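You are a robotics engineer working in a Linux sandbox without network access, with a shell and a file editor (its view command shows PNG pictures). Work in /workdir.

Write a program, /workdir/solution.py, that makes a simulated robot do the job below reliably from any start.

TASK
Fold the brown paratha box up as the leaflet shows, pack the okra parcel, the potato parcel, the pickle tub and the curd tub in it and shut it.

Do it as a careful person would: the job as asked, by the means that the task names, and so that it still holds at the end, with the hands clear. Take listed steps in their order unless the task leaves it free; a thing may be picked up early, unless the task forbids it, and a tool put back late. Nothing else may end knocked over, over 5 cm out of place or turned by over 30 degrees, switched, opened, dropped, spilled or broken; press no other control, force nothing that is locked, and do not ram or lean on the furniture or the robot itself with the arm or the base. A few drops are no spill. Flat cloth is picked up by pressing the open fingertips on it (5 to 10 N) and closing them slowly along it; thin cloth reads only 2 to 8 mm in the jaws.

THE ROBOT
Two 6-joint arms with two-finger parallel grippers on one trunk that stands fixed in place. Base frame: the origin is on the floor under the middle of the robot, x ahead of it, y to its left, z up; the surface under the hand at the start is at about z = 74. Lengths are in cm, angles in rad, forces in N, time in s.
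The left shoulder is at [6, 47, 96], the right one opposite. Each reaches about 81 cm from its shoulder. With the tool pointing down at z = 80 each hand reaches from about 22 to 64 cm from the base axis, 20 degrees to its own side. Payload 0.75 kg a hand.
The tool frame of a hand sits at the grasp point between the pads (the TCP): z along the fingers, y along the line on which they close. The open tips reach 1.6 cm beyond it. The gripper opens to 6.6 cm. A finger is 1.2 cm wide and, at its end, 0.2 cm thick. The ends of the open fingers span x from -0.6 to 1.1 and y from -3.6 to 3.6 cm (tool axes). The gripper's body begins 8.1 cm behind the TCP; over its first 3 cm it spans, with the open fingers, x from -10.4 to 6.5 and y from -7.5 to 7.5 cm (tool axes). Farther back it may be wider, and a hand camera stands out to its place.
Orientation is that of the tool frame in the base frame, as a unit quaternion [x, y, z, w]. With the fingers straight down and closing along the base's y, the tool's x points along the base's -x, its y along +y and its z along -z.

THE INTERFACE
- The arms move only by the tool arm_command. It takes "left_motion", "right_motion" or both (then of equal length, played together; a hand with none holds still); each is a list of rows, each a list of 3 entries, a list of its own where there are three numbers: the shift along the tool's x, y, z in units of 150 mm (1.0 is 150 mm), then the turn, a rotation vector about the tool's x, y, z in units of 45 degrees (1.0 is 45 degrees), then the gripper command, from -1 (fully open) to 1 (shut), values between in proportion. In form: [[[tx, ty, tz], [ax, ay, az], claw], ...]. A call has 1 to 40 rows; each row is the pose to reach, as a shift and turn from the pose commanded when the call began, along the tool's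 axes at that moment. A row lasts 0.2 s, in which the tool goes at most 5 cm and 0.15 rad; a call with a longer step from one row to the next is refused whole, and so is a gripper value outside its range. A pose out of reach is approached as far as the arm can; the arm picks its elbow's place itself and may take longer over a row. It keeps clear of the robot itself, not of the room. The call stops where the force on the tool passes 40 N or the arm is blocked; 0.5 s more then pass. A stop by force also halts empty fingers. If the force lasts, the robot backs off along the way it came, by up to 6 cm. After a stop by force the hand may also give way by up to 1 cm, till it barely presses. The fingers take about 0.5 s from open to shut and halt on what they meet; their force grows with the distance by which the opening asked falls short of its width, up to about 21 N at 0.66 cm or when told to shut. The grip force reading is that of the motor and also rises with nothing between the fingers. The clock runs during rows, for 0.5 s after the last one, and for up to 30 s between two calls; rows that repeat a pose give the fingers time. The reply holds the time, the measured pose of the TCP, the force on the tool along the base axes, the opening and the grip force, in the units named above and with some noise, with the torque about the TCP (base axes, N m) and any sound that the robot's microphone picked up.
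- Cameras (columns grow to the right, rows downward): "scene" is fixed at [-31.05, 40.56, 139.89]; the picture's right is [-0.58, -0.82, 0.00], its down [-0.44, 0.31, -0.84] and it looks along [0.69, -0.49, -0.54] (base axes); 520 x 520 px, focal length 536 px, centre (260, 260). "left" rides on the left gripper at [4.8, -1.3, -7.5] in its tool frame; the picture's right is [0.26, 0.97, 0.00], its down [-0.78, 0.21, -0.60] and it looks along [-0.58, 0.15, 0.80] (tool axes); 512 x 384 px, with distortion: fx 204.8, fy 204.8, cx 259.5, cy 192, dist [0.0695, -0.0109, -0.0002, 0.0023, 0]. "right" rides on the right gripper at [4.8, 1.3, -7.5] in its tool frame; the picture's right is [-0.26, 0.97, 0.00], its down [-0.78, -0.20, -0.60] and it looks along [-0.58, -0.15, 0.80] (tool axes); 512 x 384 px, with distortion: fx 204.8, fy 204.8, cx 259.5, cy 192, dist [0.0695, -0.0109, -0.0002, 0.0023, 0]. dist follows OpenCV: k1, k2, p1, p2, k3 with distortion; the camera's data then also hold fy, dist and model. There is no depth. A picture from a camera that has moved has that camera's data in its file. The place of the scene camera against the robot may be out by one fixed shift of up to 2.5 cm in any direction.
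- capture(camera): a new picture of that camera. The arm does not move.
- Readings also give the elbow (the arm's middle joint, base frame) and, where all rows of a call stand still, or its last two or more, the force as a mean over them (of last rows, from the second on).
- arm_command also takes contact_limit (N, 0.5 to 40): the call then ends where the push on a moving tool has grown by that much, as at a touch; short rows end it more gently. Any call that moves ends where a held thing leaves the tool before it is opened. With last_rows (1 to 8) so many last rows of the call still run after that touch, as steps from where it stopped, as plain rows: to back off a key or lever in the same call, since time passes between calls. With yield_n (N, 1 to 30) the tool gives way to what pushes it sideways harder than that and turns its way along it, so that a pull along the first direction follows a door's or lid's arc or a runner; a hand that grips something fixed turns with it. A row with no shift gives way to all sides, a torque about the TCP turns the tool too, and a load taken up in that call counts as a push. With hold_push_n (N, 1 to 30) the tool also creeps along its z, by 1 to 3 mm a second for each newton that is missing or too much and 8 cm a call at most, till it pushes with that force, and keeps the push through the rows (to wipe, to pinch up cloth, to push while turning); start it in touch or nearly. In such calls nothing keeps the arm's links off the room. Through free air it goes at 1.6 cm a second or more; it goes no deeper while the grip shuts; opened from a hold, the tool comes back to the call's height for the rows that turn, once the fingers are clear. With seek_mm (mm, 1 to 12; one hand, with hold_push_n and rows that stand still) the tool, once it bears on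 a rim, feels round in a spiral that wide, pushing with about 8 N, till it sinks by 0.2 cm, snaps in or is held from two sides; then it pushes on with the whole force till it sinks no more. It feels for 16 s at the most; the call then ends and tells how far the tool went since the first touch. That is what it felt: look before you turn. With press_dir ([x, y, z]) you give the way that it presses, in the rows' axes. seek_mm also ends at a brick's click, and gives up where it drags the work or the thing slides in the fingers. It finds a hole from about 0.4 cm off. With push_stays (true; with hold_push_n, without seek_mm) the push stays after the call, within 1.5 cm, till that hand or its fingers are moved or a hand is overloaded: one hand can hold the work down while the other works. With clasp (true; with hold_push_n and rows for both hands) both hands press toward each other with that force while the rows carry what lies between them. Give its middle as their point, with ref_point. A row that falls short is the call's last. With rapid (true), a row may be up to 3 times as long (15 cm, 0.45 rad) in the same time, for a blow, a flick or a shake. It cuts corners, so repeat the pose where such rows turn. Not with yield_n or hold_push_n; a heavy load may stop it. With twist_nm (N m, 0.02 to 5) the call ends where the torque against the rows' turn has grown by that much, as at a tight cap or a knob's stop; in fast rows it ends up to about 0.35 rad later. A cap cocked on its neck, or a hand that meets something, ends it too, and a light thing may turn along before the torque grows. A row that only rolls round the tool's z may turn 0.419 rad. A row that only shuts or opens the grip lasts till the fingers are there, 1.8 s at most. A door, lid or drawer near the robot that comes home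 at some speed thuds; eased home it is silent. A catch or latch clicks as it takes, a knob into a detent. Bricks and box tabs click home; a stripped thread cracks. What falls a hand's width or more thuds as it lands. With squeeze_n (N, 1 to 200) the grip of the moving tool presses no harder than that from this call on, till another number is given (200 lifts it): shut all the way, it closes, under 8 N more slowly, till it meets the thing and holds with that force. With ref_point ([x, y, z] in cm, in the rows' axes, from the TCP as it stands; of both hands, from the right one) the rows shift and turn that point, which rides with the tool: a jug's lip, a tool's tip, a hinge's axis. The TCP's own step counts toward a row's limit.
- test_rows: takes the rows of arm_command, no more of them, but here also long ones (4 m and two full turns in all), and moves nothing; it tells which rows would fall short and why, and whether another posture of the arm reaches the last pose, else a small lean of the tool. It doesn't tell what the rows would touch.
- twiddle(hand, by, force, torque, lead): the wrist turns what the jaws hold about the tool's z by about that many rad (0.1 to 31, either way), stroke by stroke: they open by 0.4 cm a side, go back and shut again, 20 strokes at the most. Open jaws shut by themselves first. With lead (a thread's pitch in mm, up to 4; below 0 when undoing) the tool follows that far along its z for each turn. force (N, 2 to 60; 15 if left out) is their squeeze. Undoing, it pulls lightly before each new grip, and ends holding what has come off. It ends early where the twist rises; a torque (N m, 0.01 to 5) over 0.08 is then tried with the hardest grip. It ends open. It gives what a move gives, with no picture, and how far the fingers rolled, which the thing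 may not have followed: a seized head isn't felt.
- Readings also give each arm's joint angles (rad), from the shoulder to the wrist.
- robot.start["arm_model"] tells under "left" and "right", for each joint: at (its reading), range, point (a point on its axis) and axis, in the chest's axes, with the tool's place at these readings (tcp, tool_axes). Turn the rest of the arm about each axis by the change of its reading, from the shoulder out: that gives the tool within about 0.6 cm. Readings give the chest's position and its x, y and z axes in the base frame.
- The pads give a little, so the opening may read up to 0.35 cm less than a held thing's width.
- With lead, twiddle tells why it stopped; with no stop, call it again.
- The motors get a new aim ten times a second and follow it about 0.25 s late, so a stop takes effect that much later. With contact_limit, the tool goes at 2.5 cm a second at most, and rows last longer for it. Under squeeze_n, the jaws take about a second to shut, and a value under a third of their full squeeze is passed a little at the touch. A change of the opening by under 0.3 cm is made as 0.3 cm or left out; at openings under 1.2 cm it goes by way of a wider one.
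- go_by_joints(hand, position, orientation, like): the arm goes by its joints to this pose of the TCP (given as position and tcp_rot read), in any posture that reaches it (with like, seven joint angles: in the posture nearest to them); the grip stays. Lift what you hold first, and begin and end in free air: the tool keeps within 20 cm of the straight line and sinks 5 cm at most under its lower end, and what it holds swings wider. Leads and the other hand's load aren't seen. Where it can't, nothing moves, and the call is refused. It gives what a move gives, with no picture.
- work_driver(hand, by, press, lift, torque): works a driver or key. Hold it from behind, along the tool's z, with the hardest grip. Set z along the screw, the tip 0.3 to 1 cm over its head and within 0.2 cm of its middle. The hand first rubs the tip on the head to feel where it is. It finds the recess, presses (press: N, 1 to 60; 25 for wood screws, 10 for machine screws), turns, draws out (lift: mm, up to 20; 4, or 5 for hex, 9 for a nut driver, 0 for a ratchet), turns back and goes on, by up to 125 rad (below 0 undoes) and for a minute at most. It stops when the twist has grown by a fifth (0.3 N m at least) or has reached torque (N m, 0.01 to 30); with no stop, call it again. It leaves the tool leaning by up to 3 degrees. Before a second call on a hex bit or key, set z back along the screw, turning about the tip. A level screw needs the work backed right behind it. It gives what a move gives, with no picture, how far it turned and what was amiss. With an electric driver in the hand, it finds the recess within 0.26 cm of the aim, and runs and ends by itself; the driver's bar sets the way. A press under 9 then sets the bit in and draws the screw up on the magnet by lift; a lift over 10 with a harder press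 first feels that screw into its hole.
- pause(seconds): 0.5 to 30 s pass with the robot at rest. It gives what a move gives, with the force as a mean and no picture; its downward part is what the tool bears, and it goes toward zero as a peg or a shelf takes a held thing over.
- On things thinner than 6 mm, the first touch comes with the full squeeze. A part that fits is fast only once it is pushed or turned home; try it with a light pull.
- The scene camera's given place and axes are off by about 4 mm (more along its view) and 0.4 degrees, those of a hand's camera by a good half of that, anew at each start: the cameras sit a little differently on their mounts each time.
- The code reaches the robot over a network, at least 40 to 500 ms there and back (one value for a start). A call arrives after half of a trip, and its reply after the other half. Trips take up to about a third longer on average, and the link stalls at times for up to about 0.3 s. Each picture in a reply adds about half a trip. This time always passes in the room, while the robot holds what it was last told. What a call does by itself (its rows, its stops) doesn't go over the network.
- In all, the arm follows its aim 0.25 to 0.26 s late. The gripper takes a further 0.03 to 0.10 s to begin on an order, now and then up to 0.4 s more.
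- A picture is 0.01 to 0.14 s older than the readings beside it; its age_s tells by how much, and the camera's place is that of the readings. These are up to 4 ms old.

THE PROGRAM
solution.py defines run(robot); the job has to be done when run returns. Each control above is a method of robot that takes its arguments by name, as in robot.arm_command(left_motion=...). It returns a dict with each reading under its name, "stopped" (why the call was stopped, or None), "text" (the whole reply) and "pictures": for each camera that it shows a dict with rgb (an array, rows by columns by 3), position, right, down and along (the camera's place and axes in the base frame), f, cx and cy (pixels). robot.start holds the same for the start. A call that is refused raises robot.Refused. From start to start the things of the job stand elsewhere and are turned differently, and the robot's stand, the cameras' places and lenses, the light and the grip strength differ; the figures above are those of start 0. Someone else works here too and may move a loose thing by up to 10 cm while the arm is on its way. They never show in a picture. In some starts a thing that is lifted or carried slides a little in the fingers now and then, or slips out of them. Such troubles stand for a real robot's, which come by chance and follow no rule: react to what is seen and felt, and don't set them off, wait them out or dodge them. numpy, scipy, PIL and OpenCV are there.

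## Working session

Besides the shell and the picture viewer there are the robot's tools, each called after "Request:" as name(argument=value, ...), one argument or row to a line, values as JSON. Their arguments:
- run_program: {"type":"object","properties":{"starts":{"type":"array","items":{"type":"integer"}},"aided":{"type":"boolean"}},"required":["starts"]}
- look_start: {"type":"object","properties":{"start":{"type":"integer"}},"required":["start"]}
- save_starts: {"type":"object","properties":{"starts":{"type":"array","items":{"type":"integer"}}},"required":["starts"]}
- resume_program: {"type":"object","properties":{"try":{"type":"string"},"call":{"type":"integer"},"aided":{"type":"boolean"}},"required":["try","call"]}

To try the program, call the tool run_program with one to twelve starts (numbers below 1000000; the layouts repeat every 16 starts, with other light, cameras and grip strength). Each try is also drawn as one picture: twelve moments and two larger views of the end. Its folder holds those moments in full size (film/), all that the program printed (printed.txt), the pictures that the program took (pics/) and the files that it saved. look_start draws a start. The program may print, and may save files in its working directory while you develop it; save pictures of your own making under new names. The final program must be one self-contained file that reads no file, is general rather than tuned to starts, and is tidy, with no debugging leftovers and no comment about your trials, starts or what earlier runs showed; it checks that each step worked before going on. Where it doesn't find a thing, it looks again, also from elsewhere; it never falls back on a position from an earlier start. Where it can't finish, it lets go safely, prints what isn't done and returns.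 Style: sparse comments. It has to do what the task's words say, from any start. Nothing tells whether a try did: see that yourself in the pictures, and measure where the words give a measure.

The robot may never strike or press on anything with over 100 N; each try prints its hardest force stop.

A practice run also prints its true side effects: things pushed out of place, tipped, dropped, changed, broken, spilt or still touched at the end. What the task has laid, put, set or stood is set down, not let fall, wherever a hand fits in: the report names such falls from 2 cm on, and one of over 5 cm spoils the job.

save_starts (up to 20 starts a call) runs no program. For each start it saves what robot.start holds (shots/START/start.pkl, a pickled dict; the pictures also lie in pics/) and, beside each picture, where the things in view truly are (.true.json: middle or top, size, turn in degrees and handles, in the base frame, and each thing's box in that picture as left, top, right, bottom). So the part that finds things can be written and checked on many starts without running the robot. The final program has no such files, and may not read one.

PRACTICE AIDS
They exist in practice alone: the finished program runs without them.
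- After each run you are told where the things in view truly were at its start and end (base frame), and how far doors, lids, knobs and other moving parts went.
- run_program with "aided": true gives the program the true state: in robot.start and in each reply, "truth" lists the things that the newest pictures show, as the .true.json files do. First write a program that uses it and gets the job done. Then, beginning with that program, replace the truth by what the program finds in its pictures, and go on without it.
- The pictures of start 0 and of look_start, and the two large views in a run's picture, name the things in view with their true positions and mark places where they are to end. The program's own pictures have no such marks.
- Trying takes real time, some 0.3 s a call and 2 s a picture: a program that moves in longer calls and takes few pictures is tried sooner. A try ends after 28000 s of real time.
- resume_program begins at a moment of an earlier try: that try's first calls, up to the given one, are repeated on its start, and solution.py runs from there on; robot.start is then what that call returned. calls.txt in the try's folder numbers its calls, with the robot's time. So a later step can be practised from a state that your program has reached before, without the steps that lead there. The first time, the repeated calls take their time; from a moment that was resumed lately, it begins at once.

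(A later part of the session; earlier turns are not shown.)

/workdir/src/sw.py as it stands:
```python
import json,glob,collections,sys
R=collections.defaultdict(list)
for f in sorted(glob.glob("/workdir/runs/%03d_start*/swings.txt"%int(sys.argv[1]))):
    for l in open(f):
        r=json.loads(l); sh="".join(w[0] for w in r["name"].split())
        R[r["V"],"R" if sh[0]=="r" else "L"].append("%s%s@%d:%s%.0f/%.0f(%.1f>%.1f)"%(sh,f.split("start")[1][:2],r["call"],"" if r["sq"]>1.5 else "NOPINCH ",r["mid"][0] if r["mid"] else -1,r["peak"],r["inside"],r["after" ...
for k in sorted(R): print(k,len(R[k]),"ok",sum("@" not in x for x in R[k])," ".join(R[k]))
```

Request:
run_program(
  starts=[48,50,51,55,56,57,58,60,62,63],
  aided=true,
)

```text
start 48: the program ran to its end; ended at 293 s after 205 calls; force stops 0; side effects: none; picture: runs/080_start48/film.png
truly, at the start (base frame, cm): brown paratha box middle [30.2, -18.8, 74.1], turned 143.0 degrees; okra parcel middle [43.9, 25.2, 75.6], turned -124.0 degrees; brown paratha box inside top [30.2, -18.9, 74.2], turned 143.0 degrees; potato parcel middle [40.2, 19.5, 75.6], turned -122.0 degrees; pickle tub middle [54.4, 18.8, 75.8], turned -123.0 degrees; curd tub middle [50.5, 12.7, 75.8], turned -123.0 degrees; brown paratha box front wall middle [37.8, -8.8, 74.1], turned to -0.0 degrees (shut 90.0, open 0.0); brown paratha box wall top middle [39.5, -6.5, 74.1], turned to -0.0 degrees (shut 90.0, open 0.0); brown paratha box inner wall middle [41.1, -4.3, 74.1], turned to -0.0 degrees (shut 90.0, open 0.0); brown paratha box right front ear middle [28.1, -1.4, 74.1], turned to -0.0 degrees (shut 90.0, open 0.0); brown paratha box right side middle [20.4, -11.5, 74.1], turned to 0.0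 degrees (shut 90.0, open 0.0); brown paratha box left front ear middle [47.6, -16.0, 74.1], turned to -0.0 degrees (shut 90.0, open 0.0); brown paratha box left side middle [40.0, -26.2, 74.1], turned to -0.0 degrees (shut 90.0, open 0.0); brown paratha box back wall middle [22.7, -28.9, 74.1], turned to -0.0 degrees (shut 90.0, open 0.0); order tray middle [46.1, 19.8, 74.6], turned -123.0 degrees; brown paratha box left back ear middle [32.5, -36.1, 74.1], turned to 0.0 degrees (shut 90.0, open 0.0)
truly, at the end (base frame, cm): brown paratha box middle [36.5, -8.2, 74.1], turned 148.0 degrees; okra parcel middle [43.9, 25.2, 75.6], turned -124.0 degrees; brown paratha box inside top [36.4, -8.3, 74.2], turned 148.0 degrees; potato parcel middle [40.2, 19.5, 75.6], turned -122.0 degrees; pickle tub middle [54.4, 18.8, 75.8], turned -123.0 degrees; curd tub middle [50.5, 12.7, 75.8], turned -123.0 degrees; brown paratha box left lid wing middle [32.8, -35.5, 74.9], turned to 22.7 degrees (shut 90.0, open 0.0); brown paratha box left back ear middle [40.1, -25.1, 75.2], turned to 0.0 degrees (shut 90.0, open 0.0); brown paratha box lid middle [23.5, -29.3, 74.1], turned to 0.1 degrees (shut 90.0, open 0.0); brown paratha box back wall middle [29.9, -18.9, 74.1], turned to -0.2 degrees (shut 90.0, open 0.0); brown paratha box lid flap middle [17.3, -39.3, 74.1], turned to 0.2 degrees (shut 90.0, open 0.0); brown paratha box right lid wing middle [13.6, -23.7, 74.1], turned to 0.0 degrees (shut 90.0, open 0.0); brown paratha box left side middle [46.7, -14.5, 75.2], turned to 24.9 degrees (shut 90.0, open 0.0); brown paratha box right back ear middle [19.6, -12.5, 74.5], turned to -0.0 degrees (shut 90.0, open 0.0); leaflet middle [65.2, -26.8, 87.3], turned -83.0 degrees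; brown paratha box right side middle [26.1, -1.8, 74.5], turned to 7.6 degrees (shut 90.0, open 0.0)
truly, parts that move: brown paratha box front wall turns from 90 (shut) to 0 (open) degrees: -0 at the start, -0 to 0.3 on the way, 0 at the end; brown paratha box wall top turns from 90 (shut) to 0 (open) degrees: -0 at the start, -0.1 to -0 on the way, -0 at the end; brown paratha box inner wall turns from 90 (shut) to 0 (open) degrees: -0 at the start, -0 to -0 on the way, -0 at the end; brown paratha box right front ear turns from 90 (shut) to 0 (open) degrees: -0 at the start, -0.1 to 0.1 on the way, 0.1 at the end; brown paratha box right side turns from 90 (shut) to 0 (open) degrees: 0 at the start, 0 to 7.6 on the way, 7.6 at the end; brown paratha box left front ear turns from 90 (shut) to 0 (open) degrees: -0 at the start, -0 to 10.6 on the way, 1.7 at the end; brown paratha box left side turns from 90 (shut) to 0 (open) degrees: -0 at the start, -0 to 52.7 on the way, 24.9 at the end; brown paratha box back wall turns from 90 (shut) to 0 (open) degrees: -0 at the start, -0.2 to 0.2 on the way, -0.2 at the end

start 50: the program ran to its end; ended at 389 s after 203 calls; force stops 1, the hardest at 46 N; side effects: none; picture: runs/080_start50/film.png
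truly, at the start (base frame, cm): brown paratha box middle [34.7, -37.1, 74.1], turned -177.0 degrees; okra parcel middle [44.2, 1.4, 75.6], turned 99.0 degrees; brown paratha box inside top [34.7, -37.2, 74.2], turned -177.0 degrees; potato parcel middle [43.0, 8.1, 75.6], turned 101.0 degrees; pickle tub middle [32.1, -1.0, 75.8], turned 100.0 degrees; curd tub middle [30.8, 6.1, 75.8], turned 100.0 degrees; order tray middle [38.9, 3.9, 74.6], turned 100.0 degrees; brown paratha box left side middle [46.9, -36.5, 74.1], turned to 0.0 degrees (shut 90.0, open 0.0); leaflet middle [64.8, -30.0, 87.3], turned -89.0 degrees; brown paratha box left front ear middle [46.2, -23.8, 74.1], turned to -0.0 degrees (shut 90.0, open 0.0); brown paratha box front wall middle [34.0, -24.6, 74.1], turned to -0.0 degrees (shut 90.0, open 0.0); brown paratha box wall top middle [33.9, -21.7, 74.1], turned to -0.0 degrees (shut 90.0, open 0.0); brown paratha box inner wall middle [33.7, -18.9, 74.1], turned to -0.0 degrees (shut 90.0, open 0.0); brown paratha box left back ear middle [47.6, -48.9, 74.1], turned to 0.0 degrees (shut 90.0, open 0.0); brown paratha box back wall middle [35.4, -49.7, 74.1], turned to -0.0 degrees (shut 90.0, open 0.0); brown paratha box right side middle [22.5, -37.8, 74.1], turned to 0.0 degrees (shut 90.0, open 0.0)
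truly, at the end (base frame, cm): brown paratha box middle [36.9, -32.3, 74.1], turned -177.0 degrees; okra parcel middle [44.2, 1.4, 75.6], turned 99.0 degrees; brown paratha box inside top [36.9, -32.4, 74.2], turned -177.0 degrees; potato parcel middle [43.0, 8.1, 75.6], turned 101.0 degrees; pickle tub middle [32.1, -1.0, 75.8], turned 100.0 degrees; curd tub middle [30.8, 6.1, 75.8], turned 100.0 degrees; brown paratha box lid flap middle [38.9, -68.6, 75.0], turned to 23.2 degrees (shut 90.0, open 0.0); brown paratha box lid middle [38.2, -57.0, 74.1], turned to 0.0 degrees (shut 90.0, open 0.0); brown paratha box right lid wing middle [27.1, -58.0, 74.9], turned to 21.7 degrees (shut 90.0, open 0.0); brown paratha box left lid wing middle [49.6, -56.8, 74.1], turned to 0.2 degrees (shut 90.0, open 0.0); brown paratha box back wall middle [37.6, -44.8, 74.1], turned to -0.1 degrees (shut 90.0, open 0.0); brown paratha box left back ear middle [49.6, -44.1, 75.0], turned to 0.2 degrees (shut 90.0, open 0.0); brown paratha box right back ear middle [25.6, -45.4, 75.0], turned to 0.2 degrees (shut 90.0, open 0.0); brown paratha box left side middle [49.0, -31.6, 75.0], turned to 21.2 degrees (shut 90.0, open 0.0); brown paratha box right side middle [24.9, -32.9, 75.0], turned to 19.3 degrees (shut 90.0, open 0.0)
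truly, parts that move: brown paratha box left side turns from 90 (shut) to 0 (open) degrees: 0 at the start, 0 to 50.1 on the way, 21.2 at the end; brown paratha box left front ear turns from 90 (shut) to 0 (open) degrees: -0 at the start, -0 to 0.2 on the way, 0.1 at the end; brown paratha box front wall turns from 90 (shut) to 0 (open) degrees: -0 at the start, -0 to 0.2 on the way, 0 at the end; brown paratha box wall top turns from 90 (shut) to 0 (open) degrees: -0 at the start, -0 to -0 on the way, -0 at the end; brown paratha box inner wall turns from 90 (shut) to 0 (open) degrees: -0 at the start, -0 to -0 on the way, -0 at the end; brown paratha box left back ear turns from 90 (shut) to 0 (open) degrees: 0 at the start, 0 to 0.2 on the way, 0.2 at the end; brown paratha box back wall turns from 90 (shut) to 0 (open) degrees: -0 at the start, -0.1 to 0.2 on the way, -0.1 at the end; brown paratha box right side turns from 90 (shut) to 0 (open) degrees: 0 at the start, 0 to 47.3 on the way, 19.3 at the end

start 51: the program ran to its end; ended at 285 s after 151 calls; force stops 0; side effects: none; picture: runs/080_start51/film.png
truly, at the start (base frame, cm): brown paratha box middle [36.4, -29.6, 74.1], turned -166.0 degrees; okra parcel middle [37.1, 1.5, 75.6], turned 24.0 degrees; brown paratha box inside top [36.4, -29.8, 74.2], turned -166.0 degrees; potato parcel middle [43.2, 4.3, 75.6], turned 26.0 degrees; pickle tub middle [31.7, 12.6, 75.8], turned 25.0 degrees; curd tub middle [38.3, 15.6, 75.8], turned 25.0 degrees; brown paratha box front wall middle [33.4, -17.4, 74.1], turned to -0.0 degrees (shut 90.0, open 0.0); brown paratha box wall top middle [32.7, -14.7, 74.1], turned to -0.0 degrees (shut 90.0, open 0.0); brown paratha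 box inner wall middle [32.1, -11.9, 74.1], turned to 0.0 degrees (shut 90.0, open 0.0); brown paratha box left front ear middle [45.2, -14.5, 74.1], turned to -0.0 degrees (shut 90.0, open 0.0); brown paratha box left side middle [48.2, -26.8, 74.1], turned to 0.0 degrees (shut 90.0, open 0.0); brown paratha box right front ear middle [21.6, -20.2, 74.1], turned to -0.0 degrees (shut 90.0, open 0.0); brown paratha box right side middle [24.5, -32.5, 74.1], turned to 0.0 degrees (shut 90.0, open 0.0); order tray middle [38.1, 7.3, 74.6], turned 25.0 degrees; brown paratha box back wall middle [39.3, -41.9, 74.1], turned to -0.0 degrees (shut 90.0, open 0.0); brown paratha box left back ear middle [51.1, -38.9, 74.1], turned to 0.0 degrees (shut 90.0, open 0.0)
truly, at the end (base frame, cm): brown paratha box middle [36.9, -40.7, 74.1], turned -165.0 degrees; okra parcel middle [37.1, 1.5, 75.6], turned 24.0 degrees; brown paratha box inside top [36.9, -40.8, 74.2], turned -165.0 degrees; potato parcel middle [43.2, 4.3, 75.6], turned 26.0 degrees; pickle tub middle [31.7, 12.6, 75.8], turned 25.0 degrees; curd tub middle [38.3, 15.6, 75.8], turned 25.0 degrees; brown paratha box lid flap middle [46.4, -75.8, 75.0], turned to 24.2 degrees (shut 90.0, open 0.0); brown paratha box lid middle [43.3, -64.6, 74.1], turned to 0.0 degrees (shut 90.0, open 0.0); brown paratha box left lid wing middle [54.4, -62.0, 74.1], turned to 0.2 degrees (shut 90.0, open 0.0); brown paratha box right lid wing middle [32.5, -68.0, 74.3], turned to 5.2 degrees (shut 90.0, open 0.0); brown paratha box back wall middle [40.2, -52.8, 74.1], turned to -0.0 degrees (shut 90.0, open 0.0); brown paratha box left back ear middle [51.7, -49.7, 75.0], turned to 0.1 degrees (shut 90.0, open 0.0); brown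 paratha box right back ear middle [28.4, -55.9, 74.4], turned to 0.4 degrees (shut 90.0, open 0.0); okra tiffin tier middle [37.3, 62.5, 76.4], turned -90.0 degrees; brown paratha box left side middle [48.5, -37.6, 75.0], turned to 20.9 degrees (shut 90.0, open 0.0); brown paratha box right side middle [25.1, -43.9, 74.4], turned to 7.1 degrees (shut 90.0, open 0.0)
truly, parts that move: brown paratha box front wall turns from 90 (shut) to 0 (open) degrees: -0 at the start, -0 to 0.2 on the way, 0.1 at the end; brown paratha box wall top turns from 90 (shut) to 0 (open) degrees: -0 at the start, -0.1 to -0 on the way, -0 at the end; brown paratha box inner wall turns from 90 (shut) to 0 (open) degrees: 0 at the start, 0 to 0 on the way, -0 at the end; brown paratha box left front ear turns from 90 (shut) to 0 (open) degrees: -0 at the start, -0.1 to 0.2 on the way, -0.1 at the end; brown paratha box left side turns from 90 (shut) to 0 (open) degrees: 0 at the start, 0 to 49 on the way, 20.9 at the end; brown paratha box right front ear turns from 90 (shut) to 0 (open) degrees: -0 at the start, -0 to 0.2 on the way, 0.1 at the end; brown paratha box right side turns from 90 (shut) to 0 (open) degrees: 0 at the start, 0 to 7.1 on the way, 7.1 at the end; brown paratha box back wall turns from 90 (shut) to 0 (open) degrees: -0 at the start, -0.2 to 0.2 on the way, -0 at the end

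start 55: the program ran to its end; ended at 293 s after 157 calls; force stops 0; side effects: none; picture: runs/080_start55/film.png
truly, at the start (base frame, cm): brown paratha box middle [33.8, -26.0, 74.1], turned 155.0 degrees; okra parcel middle [48.6, 15.2, 75.6], turned 179.0 degrees; brown paratha box inside top [33.8, -26.1, 74.2], turned 155.0 degrees; potato parcel middle [41.8, 15.3, 75.6], turned -179.0 degrees; pickle tub middle [48.7, 2.9, 75.8], turned 180.0 degrees; curd tub middle [41.5, 3.0, 75.8], turned 180.0 degrees; brown paratha box front wall middle [39.1, -14.6, 74.1], turned to -0.0 degrees (shut 90.0, open 0.0); brown paratha box left side middle [44.9, -31.1, 74.1], turned to -0.0 degrees (shut 90.0, open 0.0); brown paratha box wall top middle [40.3, -12.0, 74.1], turned to -0.0 degrees (shut 90.0, open 0.0); brown paratha box left front ear middle [50.2, -19.6, 74.1], turned to -0.0 degrees (shut 90.0, open 0.0); brown paratha box inner wall middle [41.5, -9.5, 74.1], turned to -0.0 degrees (shut 90.0, open 0.0); brown paratha box right side middle [22.7, -20.9, 74.1], turned to 0.0 degrees (shut 90.0, open 0.0); brown paratha box back wall middle [28.5, -37.4, 74.1], turned to -0.0 degrees (shut 90.0, open 0.0); brown paratha box right front ear middle [28.1, -9.4, 74.1], turned to -0.0 degrees (shut 90.0, open 0.0); brown paratha box left back ear middle [39.6, -42.5, 74.1], turned to 0.0 degrees (shut 90.0, open 0.0); order tray middle [45.2, 10.5, 74.6], turned 180.0 degrees
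truly, at the end (base frame, cm): brown paratha box middle [42.2, -24.4, 74.1], turned 155.0 degrees; okra parcel middle [48.7, 15.6, 75.6], turned 179.0 degrees; brown paratha box inside top [42.1, -24.5, 74.2], turned 155.0 degrees; potato parcel middle [41.9, 15.6, 75.6], turned -179.0 degrees; pickle tub middle [48.8, 3.3, 75.8], turned 180.0 degrees; curd tub middle [41.7, 3.3, 75.8], turned 180.0 degrees; brown paratha box lid flap middle [27.0, -57.5, 74.9], turned to 22.4 degrees (shut 90.0, open 0.0); brown paratha box lid middle [31.8, -46.9, 74.1], turned to -0.0 degrees (shut 90.0, open 0.0); brown paratha box left lid wing middle [41.8, -51.9, 74.9], turned to 23.4 degrees (shut 90.0, open 0.0); brown paratha box right lid wing middle [21.4, -42.5, 74.1], turned to 0.4 degrees (shut 90.0, open 0.0); brown paratha box back wall middle [36.9, -35.8, 74.1], turned to 0.0 degrees (shut 90.0, open 0.0); brown paratha box left back ear middle [47.9, -40.8, 75.0], turned to 0.2 degrees (shut 90.0, open 0.0); brown paratha box right back ear middle [26.0, -30.7, 74.7], turned to 0.2 degrees (shut 90.0, open 0.0); okra tiffin tier middle [42.3, 62.5, 76.4], turned -90.0 degrees; brown paratha box left side middle [53.1, -29.4, 75.0], turned to 21.1 degrees (shut 90.0, open 0.0); brown paratha box right side middle [31.1, -19.3, 74.7], turned to 13.7 degrees (shut 90.0, open 0.0)
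truly, parts that move: brown paratha box front wall turns from 90 (shut) to 0 (open) degrees: -0 at the start, -0 to 0.2 on the way, 0 at the end; brown paratha box left side turns from 90 (shut) to 0 (open) degrees: -0 at the start, -0 to 50.6 on the way, 21.1 at the end; brown paratha box wall top turns from 90 (shut) to 0 (open) degrees: -0 at the start, -0.1 to 0.5 on the way, 0.4 at the end; brown paratha box left front ear turns from 90 (shut) to 0 (open) degrees: -0 at the start, -0.3 to 0.2 on the way, -0.3 at the end; brown paratha box inner wall turns from 90 (shut) to 0 (open) degrees: -0 at the start, -0 to -0 on the way, -0 at the end; brown paratha box right side turns from 90 (shut) to 0 (open) degrees: 0 at the start, 0 to 13.7 on the way, 13.7 at the end; brown paratha box back wall turns from 90 (shut) to 0 (open) degrees: -0 at the start, -0.2 to 0.2 on the way, 0 at the end; brown paratha box right front ear turns from 90 (shut) to 0 (open) degrees: -0 at the start, -0 to 0.2 on the way, 0.2 at the end

start 56: the program ran to its end; ended at 347 s after 208 calls; force stops 0; side effects: none; picture: runs/080_start56/film.png
truly, at the start (base frame, cm): brown paratha box middle [42.5, -11.5, 74.1], turned 164.0 degrees; okra parcel middle [57.1, 20.8, 75.7], turned 146.0 degrees; brown paratha box inside top [42.5, -11.6, 74.2], turned 164.0 degrees; potato parcel middle [51.4, 24.6, 75.7], turned 148.0 degrees; pickle tub middle [50.6, 10.4, 76.0], turned 147.0 degrees; curd tub middle [44.6, 14.4, 76.0], turned 147.0 degrees; order tray middle [51.7, 18.7, 74.8], turned 147.0 degrees; brown paratha box right side middle [30.7, -8.2, 74.1], turned to 0.0 degrees (shut 90.0, open 0.0); brown paratha box right front ear middle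 [34.2, 3.9, 74.1], turned to -0.0 degrees (shut 90.0, open 0.0); brown paratha box inner wall middle [47.4, 6.0, 74.1], turned to -0.0 degrees (shut 90.0, open 0.0); brown paratha box wall top middle [46.6, 3.3, 74.1], turned to -0.0 degrees (shut 90.0, open 0.0); brown paratha box right back ear middle [27.4, -20.3, 74.1], turned to 0.0 degrees (shut 90.0, open 0.0); brown paratha box front wall middle [45.9, 0.6, 74.1], turned to -0.0 degrees (shut 90.0, open 0.0); brown paratha box back wall middle [39.1, -23.6, 74.1], turned to 0.0 degrees (shut 90.0, open 0.0); brown paratha box right lid wing middle [24.8, -32.7, 74.1], turned to 0.0 degrees (shut 90.0, open 0.0); brown paratha box left side middle [54.3, -14.8, 74.1], turned to 0.0 degrees (shut 90.0, open 0.0)
truly, at the end (base frame, cm): brown paratha box middle [41.4, -26.5, 74.1], turned 163.0 degrees; okra parcel middle [56.5, 20.5, 75.6], turned 143.0 degrees; brown paratha box inside top [41.4, -26.6, 74.2], turned 163.0 degrees; potato parcel middle [51.0, 24.5, 75.6], turned 145.0 degrees; pickle tub middle [49.4, 10.5, 75.8], turned 144.0 degrees; curd tub middle [43.6, 14.7, 75.8], turned 144.0 degrees; brown paratha box left lid wing middle [44.9, -53.8, 74.9], turned to 23.1 degrees (shut 90.0, open 0.0); brown paratha box lid middle [34.3, -50.2, 74.1], turned to 0.1 degrees (shut 90.0, open 0.0); brown paratha box left back ear middle [49.5, -41.9, 74.4], turned to 0.2 degrees (shut 90.0, open 0.0); brown paratha box back wall middle [37.8, -38.5, 74.1], turned to -0.1 degrees (shut 90.0, open 0.0); brown paratha box lid flap middle [30.9, -61.5, 74.1], turned to 0.2 degrees (shut 90.0, open 0.0); brown paratha box right lid wing middle [23.4, -47.3, 74.4], turned to 7.0 degrees (shut 90.0,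 open 0.0); brown paratha box left side middle [53.1, -30.0, 74.4], turned to 6.7 degrees (shut 90.0, open 0.0); brown paratha box right back ear middle [26.3, -35.0, 75.0], turned to 0.1 degrees (shut 90.0, open 0.0); brown paratha box right side middle [29.9, -23.0, 75.0], turned to 19.7 degrees (shut 90.0, open 0.0); leaflet middle [75.3, -28.4, 87.3], turned -81.0 degrees
truly, parts that move: brown paratha box right side turns from 90 (shut) to 0 (open) degrees: 0 at the start, 0 to 49.2 on the way, 19.7 at the end; brown paratha box right front ear turns from 90 (shut) to 0 (open) degrees: -0 at the start, -0.2 to 0.1 on the way, -0.2 at the end; brown paratha box inner wall turns from 90 (shut) to 0 (open) degrees: -0 at the start, -0.1 to -0 on the way, -0 at the end; brown paratha box wall top turns from 90 (shut) to 0 (open) degrees: -0 at the start, -0.1 to -0 on the way, 0 at the end; brown paratha box right back ear turns from 90 (shut) to 0 (open) degrees: 0 at the start, 0 to 0.1 on the way, 0.1 at the end; brown paratha box front wall turns from 90 (shut) to 0 (open) degrees: -0 at the start, -0 to 0.1 on the way, 0 at the end; brown paratha box back wall turns from 90 (shut) to 0 (open) degrees: 0 at the start, -0.2 to 0.1 on the way, -0.1 at the end; brown paratha box right lid wing turns from 90 (shut) to 0 (open) degrees: 0 at the start, 0 to 7 on the way, 7 at the end

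start 57: the program ran to its end; ended at 241 s after 154 calls; force stops 0; side effects: none; picture: runs/080_start57/film.png
truly, at the start (base frame, cm): brown paratha box middle [27.0, -28.3, 74.1], turned 167.0 degrees; okra parcel middle [51.3, 7.6, 75.6], turned 110.0 degrees; brown paratha box inside top [27.0, -28.4, 74.2], turned 167.0 degrees; potato parcel middle [48.8, 13.9, 75.6], turned 112.0 degrees; pickle tub middle [39.9, 2.9, 75.8], turned 111.0 degrees; curd tub middle [37.3, 9.6, 75.8], turned 111.0 degrees; brown paratha box left front ear middle [41.8, -18.8, 74.1], turned to -0.0 degrees (shut 90.0, open 0.0); brown paratha box front wall middle [29.9, -16.0, 74.1], turned to -0.0 degrees (shut 90.0, open 0.0); brown paratha box wall top middle [30.6, -13.3, 74.1], turned to -0.0 degrees (shut 90.0, open 0.0); brown paratha box left side middle [38.9, -31.1, 74.1], turned to 0.0 degrees (shut 90.0, open 0.0); brown paratha box inner wall middle [31.2, -10.6, 74.1], turned to -0.0 degrees (shut 90.0, open 0.0); order tray middle [45.6, 9.0, 74.6], turned 111.0 degrees; brown paratha box left back ear middle [35.9, -43.3, 74.1], turned to 0.0 degrees (shut 90.0, open 0.0); brown paratha box back wall middle [24.1, -40.5, 74.1], turned to -0.0 degrees (shut 90.0, open 0.0); leaflet middle [64.8, -31.6, 87.3], turned -88.0 degrees; brown paratha box left lid wing middle [32.2, -55.4, 74.1], turned to 0.0 degrees (shut 90.0, open 0.0)
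truly, at the end (base frame, cm): brown paratha box middle [37.5, -34.7, 74.1], turned 164.0 degrees; okra parcel middle [51.3, 7.6, 75.6], turned 110.0 degrees; brown paratha box inside top [37.4, -34.8, 74.2], turned 164.0 degrees; potato parcel middle [48.8, 13.9, 75.6], turned 112.0 degrees; pickle tub middle [39.9, 2.9, 75.8], turned 111.0 degrees; curd tub middle [37.3, 9.6, 75.8], turned 111.0 degrees; brown paratha box lid flap middle [27.2, -69.6, 74.9], turned to 22.2 degrees (shut 90.0, open 0.0); brown paratha box lid middle [30.5, -58.5, 74.1], turned to 0.0 degrees (shut 90.0, open 0.0); brown paratha box left lid wing middle [41.1, -62.0, 74.9], turned to 22.7 degrees (shut 90.0, open 0.0); brown paratha box back wall middle [33.9, -46.8, 74.1], turned to -0.1 degrees (shut 90.0, open 0.0); brown paratha box left back ear middle [45.4, -50.1, 75.1], turned to 0.1 degrees (shut 90.0, open 0.0); brown paratha box left side middle [49.0, -38.1, 75.1], turned to 23.5 degrees (shut 90.0, open 0.0); brown paratha box right side middle [25.8, -31.3, 74.7], turned to 12.5 degrees (shut 90.0, open 0.0); order tray middle [45.6, 9.0, 74.6], turned 111.0 degrees
truly, parts that move: brown paratha box left front ear turns from 90 (shut) to 0 (open) degrees: -0 at the start, -0.1 to 0.3 on the way, -0.1 at the end; brown paratha box front wall turns from 90 (shut) to 0 (open) degrees: -0 at the start, -0 to 0.4 on the way, -0 at the end; brown paratha box wall top turns from 90 (shut) to 0 (open) degrees: -0 at the start, -0 to 0.1 on the way, 0 at the end; brown paratha box left side turns from 90 (shut) to 0 (open) degrees: 0 at the start, 0 to 54 on the way, 23.5 at the end; brown paratha box inner wall turns from 90 (shut) to 0 (open) degrees: -0 at the start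, -0 to -0 on the way, -0 at the end; brown paratha box left back ear turns from 90 (shut) to 0 (open) degrees: 0 at the start, 0 to 0.1 on the way, 0.1 at the end; brown paratha box back wall turns from 90 (shut) to 0 (open) degrees: -0 at the start, -0.2 to 0.5 on the way, -0.1 at the end; brown paratha box left lid wing turns from 90 (shut) to 0 (open) degrees: 0 at the start, 0 to 54 on the way, 22.7 at the end

start 58: the program ran to its end; ended at 381 s after 215 calls; force stops 2, the hardest at 40 N; side effects: none; picture: runs/080_start58/film.png
truly, at the start (base frame, cm): brown paratha box middle [33.1, -27.6, 74.1], turned 152.0 degrees; okra parcel middle [41.5, 15.8, 75.6], turned -102.0 degrees; brown paratha box inside top [33.1, -27.7, 74.2], turned 152.0 degrees; potato parcel middle [40.1, 9.2, 75.6], turned -100.0 degrees; pickle tub middle [53.6, 13.6, 75.8], turned -101.0 degrees; curd tub middle [52.1, 6.5, 75.8], turned -101.0 degrees; order tray middle [45.5, 11.6, 74.6], turned -101.0 degrees; brown paratha box right front ear middle [28.3, -10.7, 74.1], turned to -0.0 degrees (shut 90.0, open 0.0); brown paratha box front wall middle [39.0, -16.5, 74.1], turned to -0.0 degrees (shut 90.0, open 0.0); brown paratha box wall top middle [40.4, -14.0, 74.1], turned to -0.0 degrees (shut 90.0, open 0.0); brown paratha box inner wall middle [41.7, -11.5, 74.1], turned to -0.0 degrees (shut 90.0, open 0.0); brown paratha box right side middle [22.4, -21.9, 74.1], turned to 0.0 degrees (shut 90.0, open 0.0); brown paratha box left front ear middle [49.8, -22.1, 74.1], turned to -0.0 degrees (shut 90.0, open 0.0); brown paratha box left side middle [43.9, -33.3, 74.1], turned to 0.0 degrees (shut 90.0, open 0.0); brown paratha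 box right back ear middle [16.5, -32.9, 74.1], turned to 0.0 degrees (shut 90.0, open 0.0); brown paratha box back wall middle [27.3, -38.7, 74.1], turned to -0.0 degrees (shut 90.0, open 0.0)
truly, at the end (base frame, cm): brown paratha box middle [38.4, -19.6, 74.1], turned 151.0 degrees; okra parcel middle [41.5, 15.8, 75.6], turned -102.0 degrees; brown paratha box inside top [38.3, -19.7, 74.2], turned 151.0 degrees; potato parcel middle [40.1, 9.2, 75.6], turned -100.0 degrees; pickle tub middle [53.6, 13.6, 75.8], turned -101.0 degrees; curd tub middle [52.1, 6.5, 75.8], turned -101.0 degrees; brown paratha box left lid wing middle [36.2, -47.1, 74.4], turned to 7.5 degrees (shut 90.0, open 0.0); brown paratha box lid middle [26.4, -41.3, 74.1], turned to 0.1 degrees (shut 90.0, open 0.0); brown paratha box left back ear middle [42.9, -36.3, 74.9], turned to 0.2 degrees (shut 90.0, open 0.0); brown paratha box back wall middle [32.3, -30.6, 74.1], turned to -0.1 degrees (shut 90.0, open 0.0); brown paratha box lid flap middle [20.8, -51.6, 74.1], turned to 0.2 degrees (shut 90.0, open 0.0); brown paratha box right lid wing middle [16.3, -36.1, 74.1], turned to 0.2 degrees (shut 90.0, open 0.0); brown paratha box left side middle [49.0, -25.4, 74.9], turned to 17.7 degrees (shut 90.0, open 0.0); brown paratha box right back ear middle [21.8, -24.7, 75.0], turned to 0.4 degrees (shut 90.0, open 0.0); leaflet middle [64.9, -34.0, 87.3], turned -104.0 degrees; brown paratha box right side middle [27.8, -13.7, 75.0], turned to 19.8 degrees (shut 90.0, open 0.0)
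truly, parts that move: brown paratha box right front ear turns from 90 (shut) to 0 (open) degrees: -0 at the start, -0 to 0.3 on the way, 0.3 at the end; brown paratha box front wall turns from 90 (shut) to 0 (open) degrees: -0 at the start, -0 to 0.3 on the way, 0.2 at the end; brown paratha box wall top turns from 90 (shut) to 0 (open) degrees: -0 at the start, -0 to -0 on the way, -0 at the end; brown paratha box inner wall turns from 90 (shut) to 0 (open) degrees: -0 at the start, -0.1 to -0 on the way, -0.1 at the end; brown paratha box right side turns from 90 (shut) to 0 (open) degrees: 0 at the start, 0 to 48.5 on the way, 19.8 at the end; brown paratha box left front ear turns from 90 (shut) to 0 (open) degrees: -0 at the start, -0 to 0.3 on the way, 0.2 at the end; brown paratha box left side turns from 90 (shut) to 0 (open) degrees: 0 at the start, 0 to 43.3 on the way, 17.7 at the end; brown paratha box right back ear turns from 90 (shut) to 0 (open) degrees: 0 at the start, 0 to 0.4 on the way, 0.4 at the end

start 60: the program ran to its end; ended at 343 s after 229 calls; force stops 0; side effects: none; picture: runs/080_start60/film.png
truly, at the start (base frame, cm): brown paratha box middle [27.9, -9.9, 74.1], turned 164.0 degrees; okra parcel middle [41.0, 19.6, 75.6], turned 84.0 degrees; brown paratha box inside top [27.9, -10.1, 74.2], turned 164.0 degrees; potato parcel middle [41.6, 26.4, 75.6], turned 86.0 degrees; pickle tub middle [28.7, 20.6, 75.8], turned 85.0 degrees; curd tub middle [29.4, 27.7, 75.8], turned 85.0 degrees; brown paratha box front wall middle [31.3, 2.2, 74.1], turned to -0.0 degrees (shut 90.0, open 0.0); brown paratha box left front ear middle [43.1, -1.1, 74.1], turned to -0.0 degrees (shut 90.0, open 0.0);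 brown paratha box wall top middle [32.1, 4.9, 74.1], turned to -0.0 degrees (shut 90.0, open 0.0); brown paratha box inner wall middle [32.8, 7.6, 74.1], turned to -0.0 degrees (shut 90.0, open 0.0); brown paratha box left side middle [39.7, -13.3, 74.1], turned to 0.0 degrees (shut 90.0, open 0.0); brown paratha box back wall middle [24.5, -22.0, 74.1], turned to -0.0 degrees (shut 90.0, open 0.0); brown paratha box left back ear middle [36.2, -25.3, 74.1], turned to 0.0 degrees (shut 90.0, open 0.0); order tray middle [36.5, 23.4, 74.6], turned 85.0 degrees; leaflet middle [65.5, -22.2, 87.3], turned -84.0 degrees; brown paratha box lid middle [21.2, -33.8, 74.1], turned to 0.0 degrees (shut 90.0, open 0.0)
truly, at the end (base frame, cm): brown paratha box middle [34.5, -13.9, 74.1], turned 169.0 degrees; okra parcel middle [41.0, 19.6, 75.6], turned 84.0 degrees; brown paratha box inside top [34.5, -14.0, 74.2], turned 169.0 degrees; potato parcel middle [41.6, 26.4, 75.6], turned 86.0 degrees; pickle tub middle [28.7, 20.6, 75.8], turned 85.0 degrees; curd tub middle [29.4, 27.7, 75.8], turned 85.0 degrees; brown paratha box left lid wing middle [40.8, -40.7, 75.0], turned to 25.3 degrees (shut 90.0, open 0.0); brown paratha box lid middle [29.9, -38.2, 74.1], turned to 0.1 degrees (shut 90.0, open 0.0); brown paratha box left back ear middle [44.0, -28.4, 75.0], turned to 0.2 degrees (shut 90.0, open 0.0); brown paratha box back wall middle [32.2, -26.2, 74.1], turned to -0.1 degrees (shut 90.0, open 0.0); brown paratha box lid flap middle [27.7, -49.8, 74.1], turned to 0.2 degrees (shut 90.0, open 0.0); brown paratha box right lid wing middle [18.7, -36.5, 74.1], turned to 0.2 degrees (shut 90.0, open 0.0); brown paratha box left side middle [46.3, -16.1, 75.0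], turned to 20.5 degrees (shut 90.0, open 0.0); leaflet middle [65.5, -22.2, 87.3], turned -84.0 degrees; order tray middle [36.5, 23.4, 74.6], turned 85.0 degrees; brown paratha box right side middle [22.5, -11.6, 74.1], turned to 0.4 degrees (shut 90.0, open 0.0)
truly, parts that move: brown paratha box front wall turns from 90 (shut) to 0 (open) degrees: -0 at the start, -0 to 0.2 on the way, 0.1 at the end; brown paratha box left front ear turns from 90 (shut) to 0 (open) degrees: -0 at the start, -0.2 to 0.2 on the way, -0.2 at the end; brown paratha box wall top turns from 90 (shut) to 0 (open) degrees: -0 at the start, -0.1 to -0 on the way, -0 at the end; brown paratha box inner wall turns from 90 (shut) to 0 (open) degrees: -0 at the start, -0 to -0 on the way, -0 at the end; brown paratha box left side turns from 90 (shut) to 0 (open) degrees: 0 at the start, 0 to 51 on the way, 20.5 at the end; brown paratha box back wall turns from 90 (shut) to 0 (open) degrees: -0 at the start, -0.1 to 0.1 on the way, -0.1 at the end; brown paratha box left back ear turns from 90 (shut) to 0 (open) degrees: 0 at the start, 0 to 0.2 on the way, 0.2 at the end; brown paratha box lid turns from 90 (shut) to 0 (open) degrees: 0 at the start, -0.1 to 0.1 on the way, 0.1 at the end

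start 62: the program ran to its end; ended at 339 s after 179 calls; force stops 0; side effects: none; picture: runs/080_start62/film.png
truly, at the start (base frame, cm): brown paratha box middle [33.2, -23.1, 74.1], turned -172.0 degrees; okra parcel middle [40.9, 17.0, 75.6], turned -87.0 degrees; brown paratha box inside top [33.2, -23.2, 74.2], turned -172.0 degrees; potato parcel middle [41.4, 10.2, 75.6], turned -85.0 degrees; pickle tub middle [53.2, 18.0, 75.8], turned -86.0 degrees; curd tub middle [53.7, 10.8, 75.8], turned -86.0 degrees; brown paratha box left side middle [45.3, -21.4, 74.1], turned to 0.0 degrees (shut 90.0, open 0.0); brown paratha box front wall middle [31.4, -10.7, 74.1], turned to -0.0 degrees (shut 90.0, open 0.0); brown paratha box left front ear middle [43.4, -8.9, 74.1], turned to -0.0 degrees (shut 90.0, open 0.0); brown paratha box wall top middle [31.0, -7.9, 74.1], turned to -0.0 degrees (shut 90.0, open 0.0); brown paratha box inner wall middle [30.6, -5.1, 74.1], turned to -0.0 degrees (shut 90.0, open 0.0); brown paratha box back wall middle [35.0, -35.6, 74.1], turned to -0.0 degrees (shut 90.0, open 0.0); brown paratha box right side middle [21.1, -24.9, 74.1], turned to 0.0 degrees (shut 90.0, open 0.0); brown paratha box left back ear middle [47.0, -33.7, 74.1], turned to 0.0 degrees (shut 90.0, open 0.0); order tray middle [45.9, 13.9, 74.6], turned -86.0 degrees; brown paratha box right front ear middle [19.3, -12.4, 74.1], turned to -0.0 degrees (shut 90.0, open 0.0)
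truly, at the end (base frame, cm): brown paratha box middle [40.4, -15.5, 74.1], turned -172.0 degrees; okra parcel middle [40.9, 17.0, 75.6], turned -87.0 degrees; brown paratha box inside top [40.4, -15.7, 74.2], turned -172.0 degrees; potato parcel middle [41.4, 10.2, 75.6], turned -85.0 degrees; pickle tub middle [53.2, 18.0, 75.8], turned -86.0 degrees; curd tub middle [53.7, 10.8, 75.8], turned -86.0 degrees; brown paratha box left lid wing middle [54.9, -38.9, 75.0], turned to 24.7 degrees (shut 90.0, open 0.0); leaflet middle [69.7, -34.6, 87.3], turned -86.0 degrees; brown paratha box lid middle [43.8, -40.1, 74.1], turned to 0.1 degrees (shut 90.0, open 0.0); brown paratha box left back ear middle [54.0, -26.3, 75.0], turned to 0.2 degrees (shut 90.0, open 0.0); brown paratha box back wall middle [42.1, -28.0, 74.1], turned to -0.2 degrees (shut 90.0, open 0.0); brown paratha box lid flap middle [45.4, -51.8, 74.1], turned to 0.3 degrees (shut 90.0, open 0.0); brown paratha box right lid wing middle [32.7, -42.0, 74.9], turned to 22.3 degrees (shut 90.0, open 0.0); brown paratha box left side middle [52.3, -13.9, 75.0], turned to 19.9 degrees (shut 90.0, open 0.0); brown paratha box right back ear middle [30.1, -29.6, 74.9], turned to 0.2 degrees (shut 90.0, open 0.0); brown paratha box right side middle [28.4, -17.2, 74.9], turned to 17.7 degrees (shut 90.0, open 0.0)
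truly, parts that move: brown paratha box left side turns from 90 (shut) to 0 (open) degrees: 0 at the start, 0 to 46.8 on the way, 19.9 at the end; brown paratha box front wall turns from 90 (shut) to 0 (open) degrees: -0 at the start, -0 to 0.2 on the way, 0.1 at the end; brown paratha box left front ear turns from 90 (shut) to 0 (open) degrees: -0 at the start, -0.3 to 0.1 on the way, -0.3 at the end; brown paratha box wall top turns from 90 (shut) to 0 (open) degrees: -0 at the start, -0.1 to -0 on the way, -0.1 at the end; brown paratha box inner wall turns from 90 (shut) to 0 (open) degrees: -0 at the start, -0 to -0 on the way, 0 at the end; brown paratha box back wall turns from 90 (shut) to 0 (open) degrees: -0 at the start, -0.2 to 0.3 on the way, -0.2 at the end; brown paratha box right side turns from 90 (shut) to 0 (open) degrees: 0 at the start, 0 to 43.9 on the way, 17.7 at the end; brown paratha box left back ear turns from 90 (shut) to 0 (open) degrees: 0 at the start, 0 to 0.2 on the way, 0.2 at the end

start 63: the program ran to its end; ended at 349 s after 185 calls; force stops 0; side effects: none; picture: runs/080_start63/film.png
truly, at the start (base frame, cm): brown paratha box middle [35.1, -20.5, 74.1], turned -175.0 degrees; okra parcel middle [49.2, 15.7, 75.6], turned 96.0 degrees; brown paratha box inside top [35.1, -20.6, 74.2], turned -175.0 degrees; potato parcel middle [48.3, 22.5, 75.6], turned 98.0 degrees; pickle tub middle [37.0, 14.0, 75.8], turned 97.0 degrees; curd tub middle [36.1, 21.1, 75.8], turned 97.0 degrees; brown paratha box wall top middle [33.8, -5.1, 74.1], turned to -0.0 degrees (shut 90.0, open 0.0); brown paratha box inner wall middle [33.6, -2.3, 74.1], turned to -0.0 degrees (shut 90.0, open 0.0); brown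 paratha box front wall middle [34.1, -7.9, 74.1], turned to -0.0 degrees (shut 90.0, open 0.0); brown paratha box right front ear middle [21.9, -8.9, 74.1], turned to -0.0 degrees (shut 90.0, open 0.0); order tray middle [44.0, 18.5, 74.6], turned 97.0 degrees; brown paratha box right side middle [22.9, -21.5, 74.1], turned to 0.0 degrees (shut 90.0, open 0.0); brown paratha box left front ear middle [46.2, -6.9, 74.1], turned to -0.0 degrees (shut 90.0, open 0.0); brown paratha box left side middle [47.3, -19.5, 74.1], turned to 0.0 degrees (shut 90.0, open 0.0); brown paratha box back wall middle [36.1, -33.0, 74.1], turned to -0.0 degrees (shut 90.0, open 0.0); brown paratha box right back ear middle [24.0, -33.9, 74.1], turned to 0.0 degrees (shut 90.0, open 0.0)
truly, at the end (base frame, cm): brown paratha box middle [36.0, -14.7, 74.1], turned -175.0 degrees; okra parcel middle [49.2, 15.7, 75.6], turned 96.0 degrees; brown paratha box inside top [36.0, -14.8, 74.2], turned -175.0 degrees; potato parcel middle [48.3, 22.5, 75.6], turned 98.0 degrees; pickle tub middle [37.0, 14.0, 75.8], turned 97.0 degrees; curd tub middle [36.1, 21.1, 75.8], turned 97.0 degrees; brown paratha box left lid wing middle [49.2, -38.8, 74.9], turned to 21.4 degrees (shut 90.0, open 0.0); brown paratha box lid middle [38.0, -39.4, 74.1], turned to 0.1 degrees (shut 90.0, open 0.0); brown paratha box left back ear middle [49.0, -26.1, 74.7], turned to 0.1 degrees (shut 90.0, open 0.0); brown paratha box back wall middle [37.0, -27.2, 74.1], turned to -0.1 degrees (shut 90.0, open 0.0); leaflet middle [65.4, -23.6, 87.3], turned -90.0 degrees; brown paratha box lid flap middle [38.9, -51.1, 74.1], turned to 0.2 degrees (shut 90.0, open 0.0); brown paratha box right lid wing middle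 [26.9, -40.7, 74.9], turned to 23.5 degrees (shut 90.0, open 0.0); brown paratha box left side middle [48.1, -13.7, 74.7], turned to 13.3 degrees (shut 90.0, open 0.0); brown paratha box right back ear middle [24.9, -28.1, 74.4], turned to 0.2 degrees (shut 90.0, open 0.0); brown paratha box right side middle [23.8, -15.7, 74.3], turned to 5.3 degrees (shut 90.0, open 0.0)
truly, parts that move: brown paratha box wall top turns from 90 (shut) to 0 (open) degrees: -0 at the start, -0.1 to -0 on the way, -0.1 at the end; brown paratha box inner wall turns from 90 (shut) to 0 (open) degrees: -0 at the start, -0 to -0 on the way, 0 at the end; brown paratha box front wall turns from 90 (shut) to 0 (open) degrees: -0 at the start, -0 to 0.3 on the way, 0.1 at the end; brown paratha box right front ear turns from 90 (shut) to 0 (open) degrees: -0 at the start, -0 to 0.1 on the way, 0 at the end; brown paratha box right side turns from 90 (shut) to 0 (open) degrees: 0 at the start, 0 to 5.3 on the way, 5.3 at the end; brown paratha box left front ear turns from 90 (shut) to 0 (open) degrees: -0 at the start, -0.1 to 0.1 on the way, -0.1 at the end; brown paratha box left side turns from 90 (shut) to 0 (open) degrees: 0 at the start, 0 to 13.3 on the way, 13.3 at the end; brown paratha box back wall turns from 90 (shut) to 0 (open) degrees: -0 at the start, -0.2 to 0.2 on the way, -0.1 at the end
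```

```bash
cd /workdir/src; ls; python3 sw.py 80 2>&1 | tail -40
```

```text
b0.py
b1.py
b2.py
b3.py
bench.pkl
c1.py
cks.py
dbg.py
ed.py
eyes.py
f1.py
f10.py
f11.py
f2.py
f3.py
f4.py
f5.py
f6.py
f7.py
f8.py
f9.py
folds.py
go.sh
h1.py
h2.py
h3.py
h4.py
items.py
job.py
k1.py
k2.py
k3.py
k4.py
k5.py
kin.py
lg.py
lg2.py
lib.py
main.py
mk.sh
o1.py
o2.py
o3.py
o4.py
p1.py
p2.py
pack.py
ph.py
plot.py
probes
r1.py
rig.py
room.py
rooms.py
see.py
shop.py
smoke_probe.py
sw.py
t1.py
t10.py
t11.py
t12.py
t13.py
t14.py
t15.py
t16.py
t17.py
t2.py
t3.py
t4.py
t5.py
t6.py
t7.py
t8.py
t9.py
works.py
('E', 'L') 12 ok 5 ls48@70:-1/1(1.0>1.1) llw48@130:-1/0(1.6>1.6) llw48@174:-1/1(1.6>1.7) ls50@146:-1/3(1.1>1.3) 54 52 ls56@176:-1/7(0.7>0.9) ls57@83:-1/4(1.2>1.3) 54 43 55 ls63@143:-1/13(0.8>1.0)
('E', 'R') 16 ok 5 47 rlw50@79:-1/0(1.4>1.4) rlw50@104:-1/1(1.2>1.2) rs51@62:-1/0(0.5>0.5) rlw51@102:-1/5(1.3>1.3) rs55@89:-1/14(0.7>0.6) 49 rlw56@162:-1/7(1.3>1.3) 47 rs58@80:-1/0(0.8>0.9) rs58@109:-1/0(0.9>1.0) 48 rs60@104:-1/0(0.7>0.8) 44 rs63@67:-1/5(0.9>1.0) rlw63@97:-1/0(1.4>1.4)
('F', 'L') 7 ok 5 ls48@85:-1/3(1.0>1.0) 53 49 51 llw58@210:-1/8(1.3>1.3) 51 47
('F', 'R') 17 ok 1 rlw50@92:-1/0(1.2>1.3) rlw50@117:-1/2(1.2>1.2) rs51@74:-1/7(0.7>0.7) rlw51@90:-1/0(1.4>1.4) rs55@75:-1/1(0.8>0.9) rs56@65:-1/0(1.0>1.0) rs56@95:-1/2(1.1>1.1) rlw56@149:-1/0(1.4>1.3) rs58@94:-1/0(0.9>1.0) rs60@82:-1/1(0.8>0.9) rs60@93:-1/0(0.7>0.8) rs60@130:-1/1(0.8>0.8) rs62@62:-1/0(0.6>0.4) rlw62@97:-1/1(1.1>1.0) rlw62@115:-1/2(1.2>1.2) rlw63@110:-1/2(1.4>1.2) 54
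('G', 'L') 15 ok 8 53 50 lf50@185:-1/1(1.7>1.7) 53 54 lf55@140:-1/0(1.6>1.5) 54 54 53 llw58@177:-1/0(1.7>1.8) llw58@195:-1/1(1.2>1.3) ls60@172:-1/4(0.9>1.1) llw60@210:-1/4(1.5>1.6) 58 llw63@180:-1/21(1.6>1.7)
('G', 'R') 10 ok 2 rs48@53:-1/8(0.9>1.0) 49 rs55@62:-1/1(0.8>0.8) rlw56@135:-1/0(1.4>1.1) rs58@123:-1/1(0.9>0.9) rs60@71:-1/0(0.8>0.8) rs60@118:-1/1(0.9>0.9) rs60@153:-1/0(0.6>0.5) 52 rlw63@83:-1/0(1.2>1.1)
```

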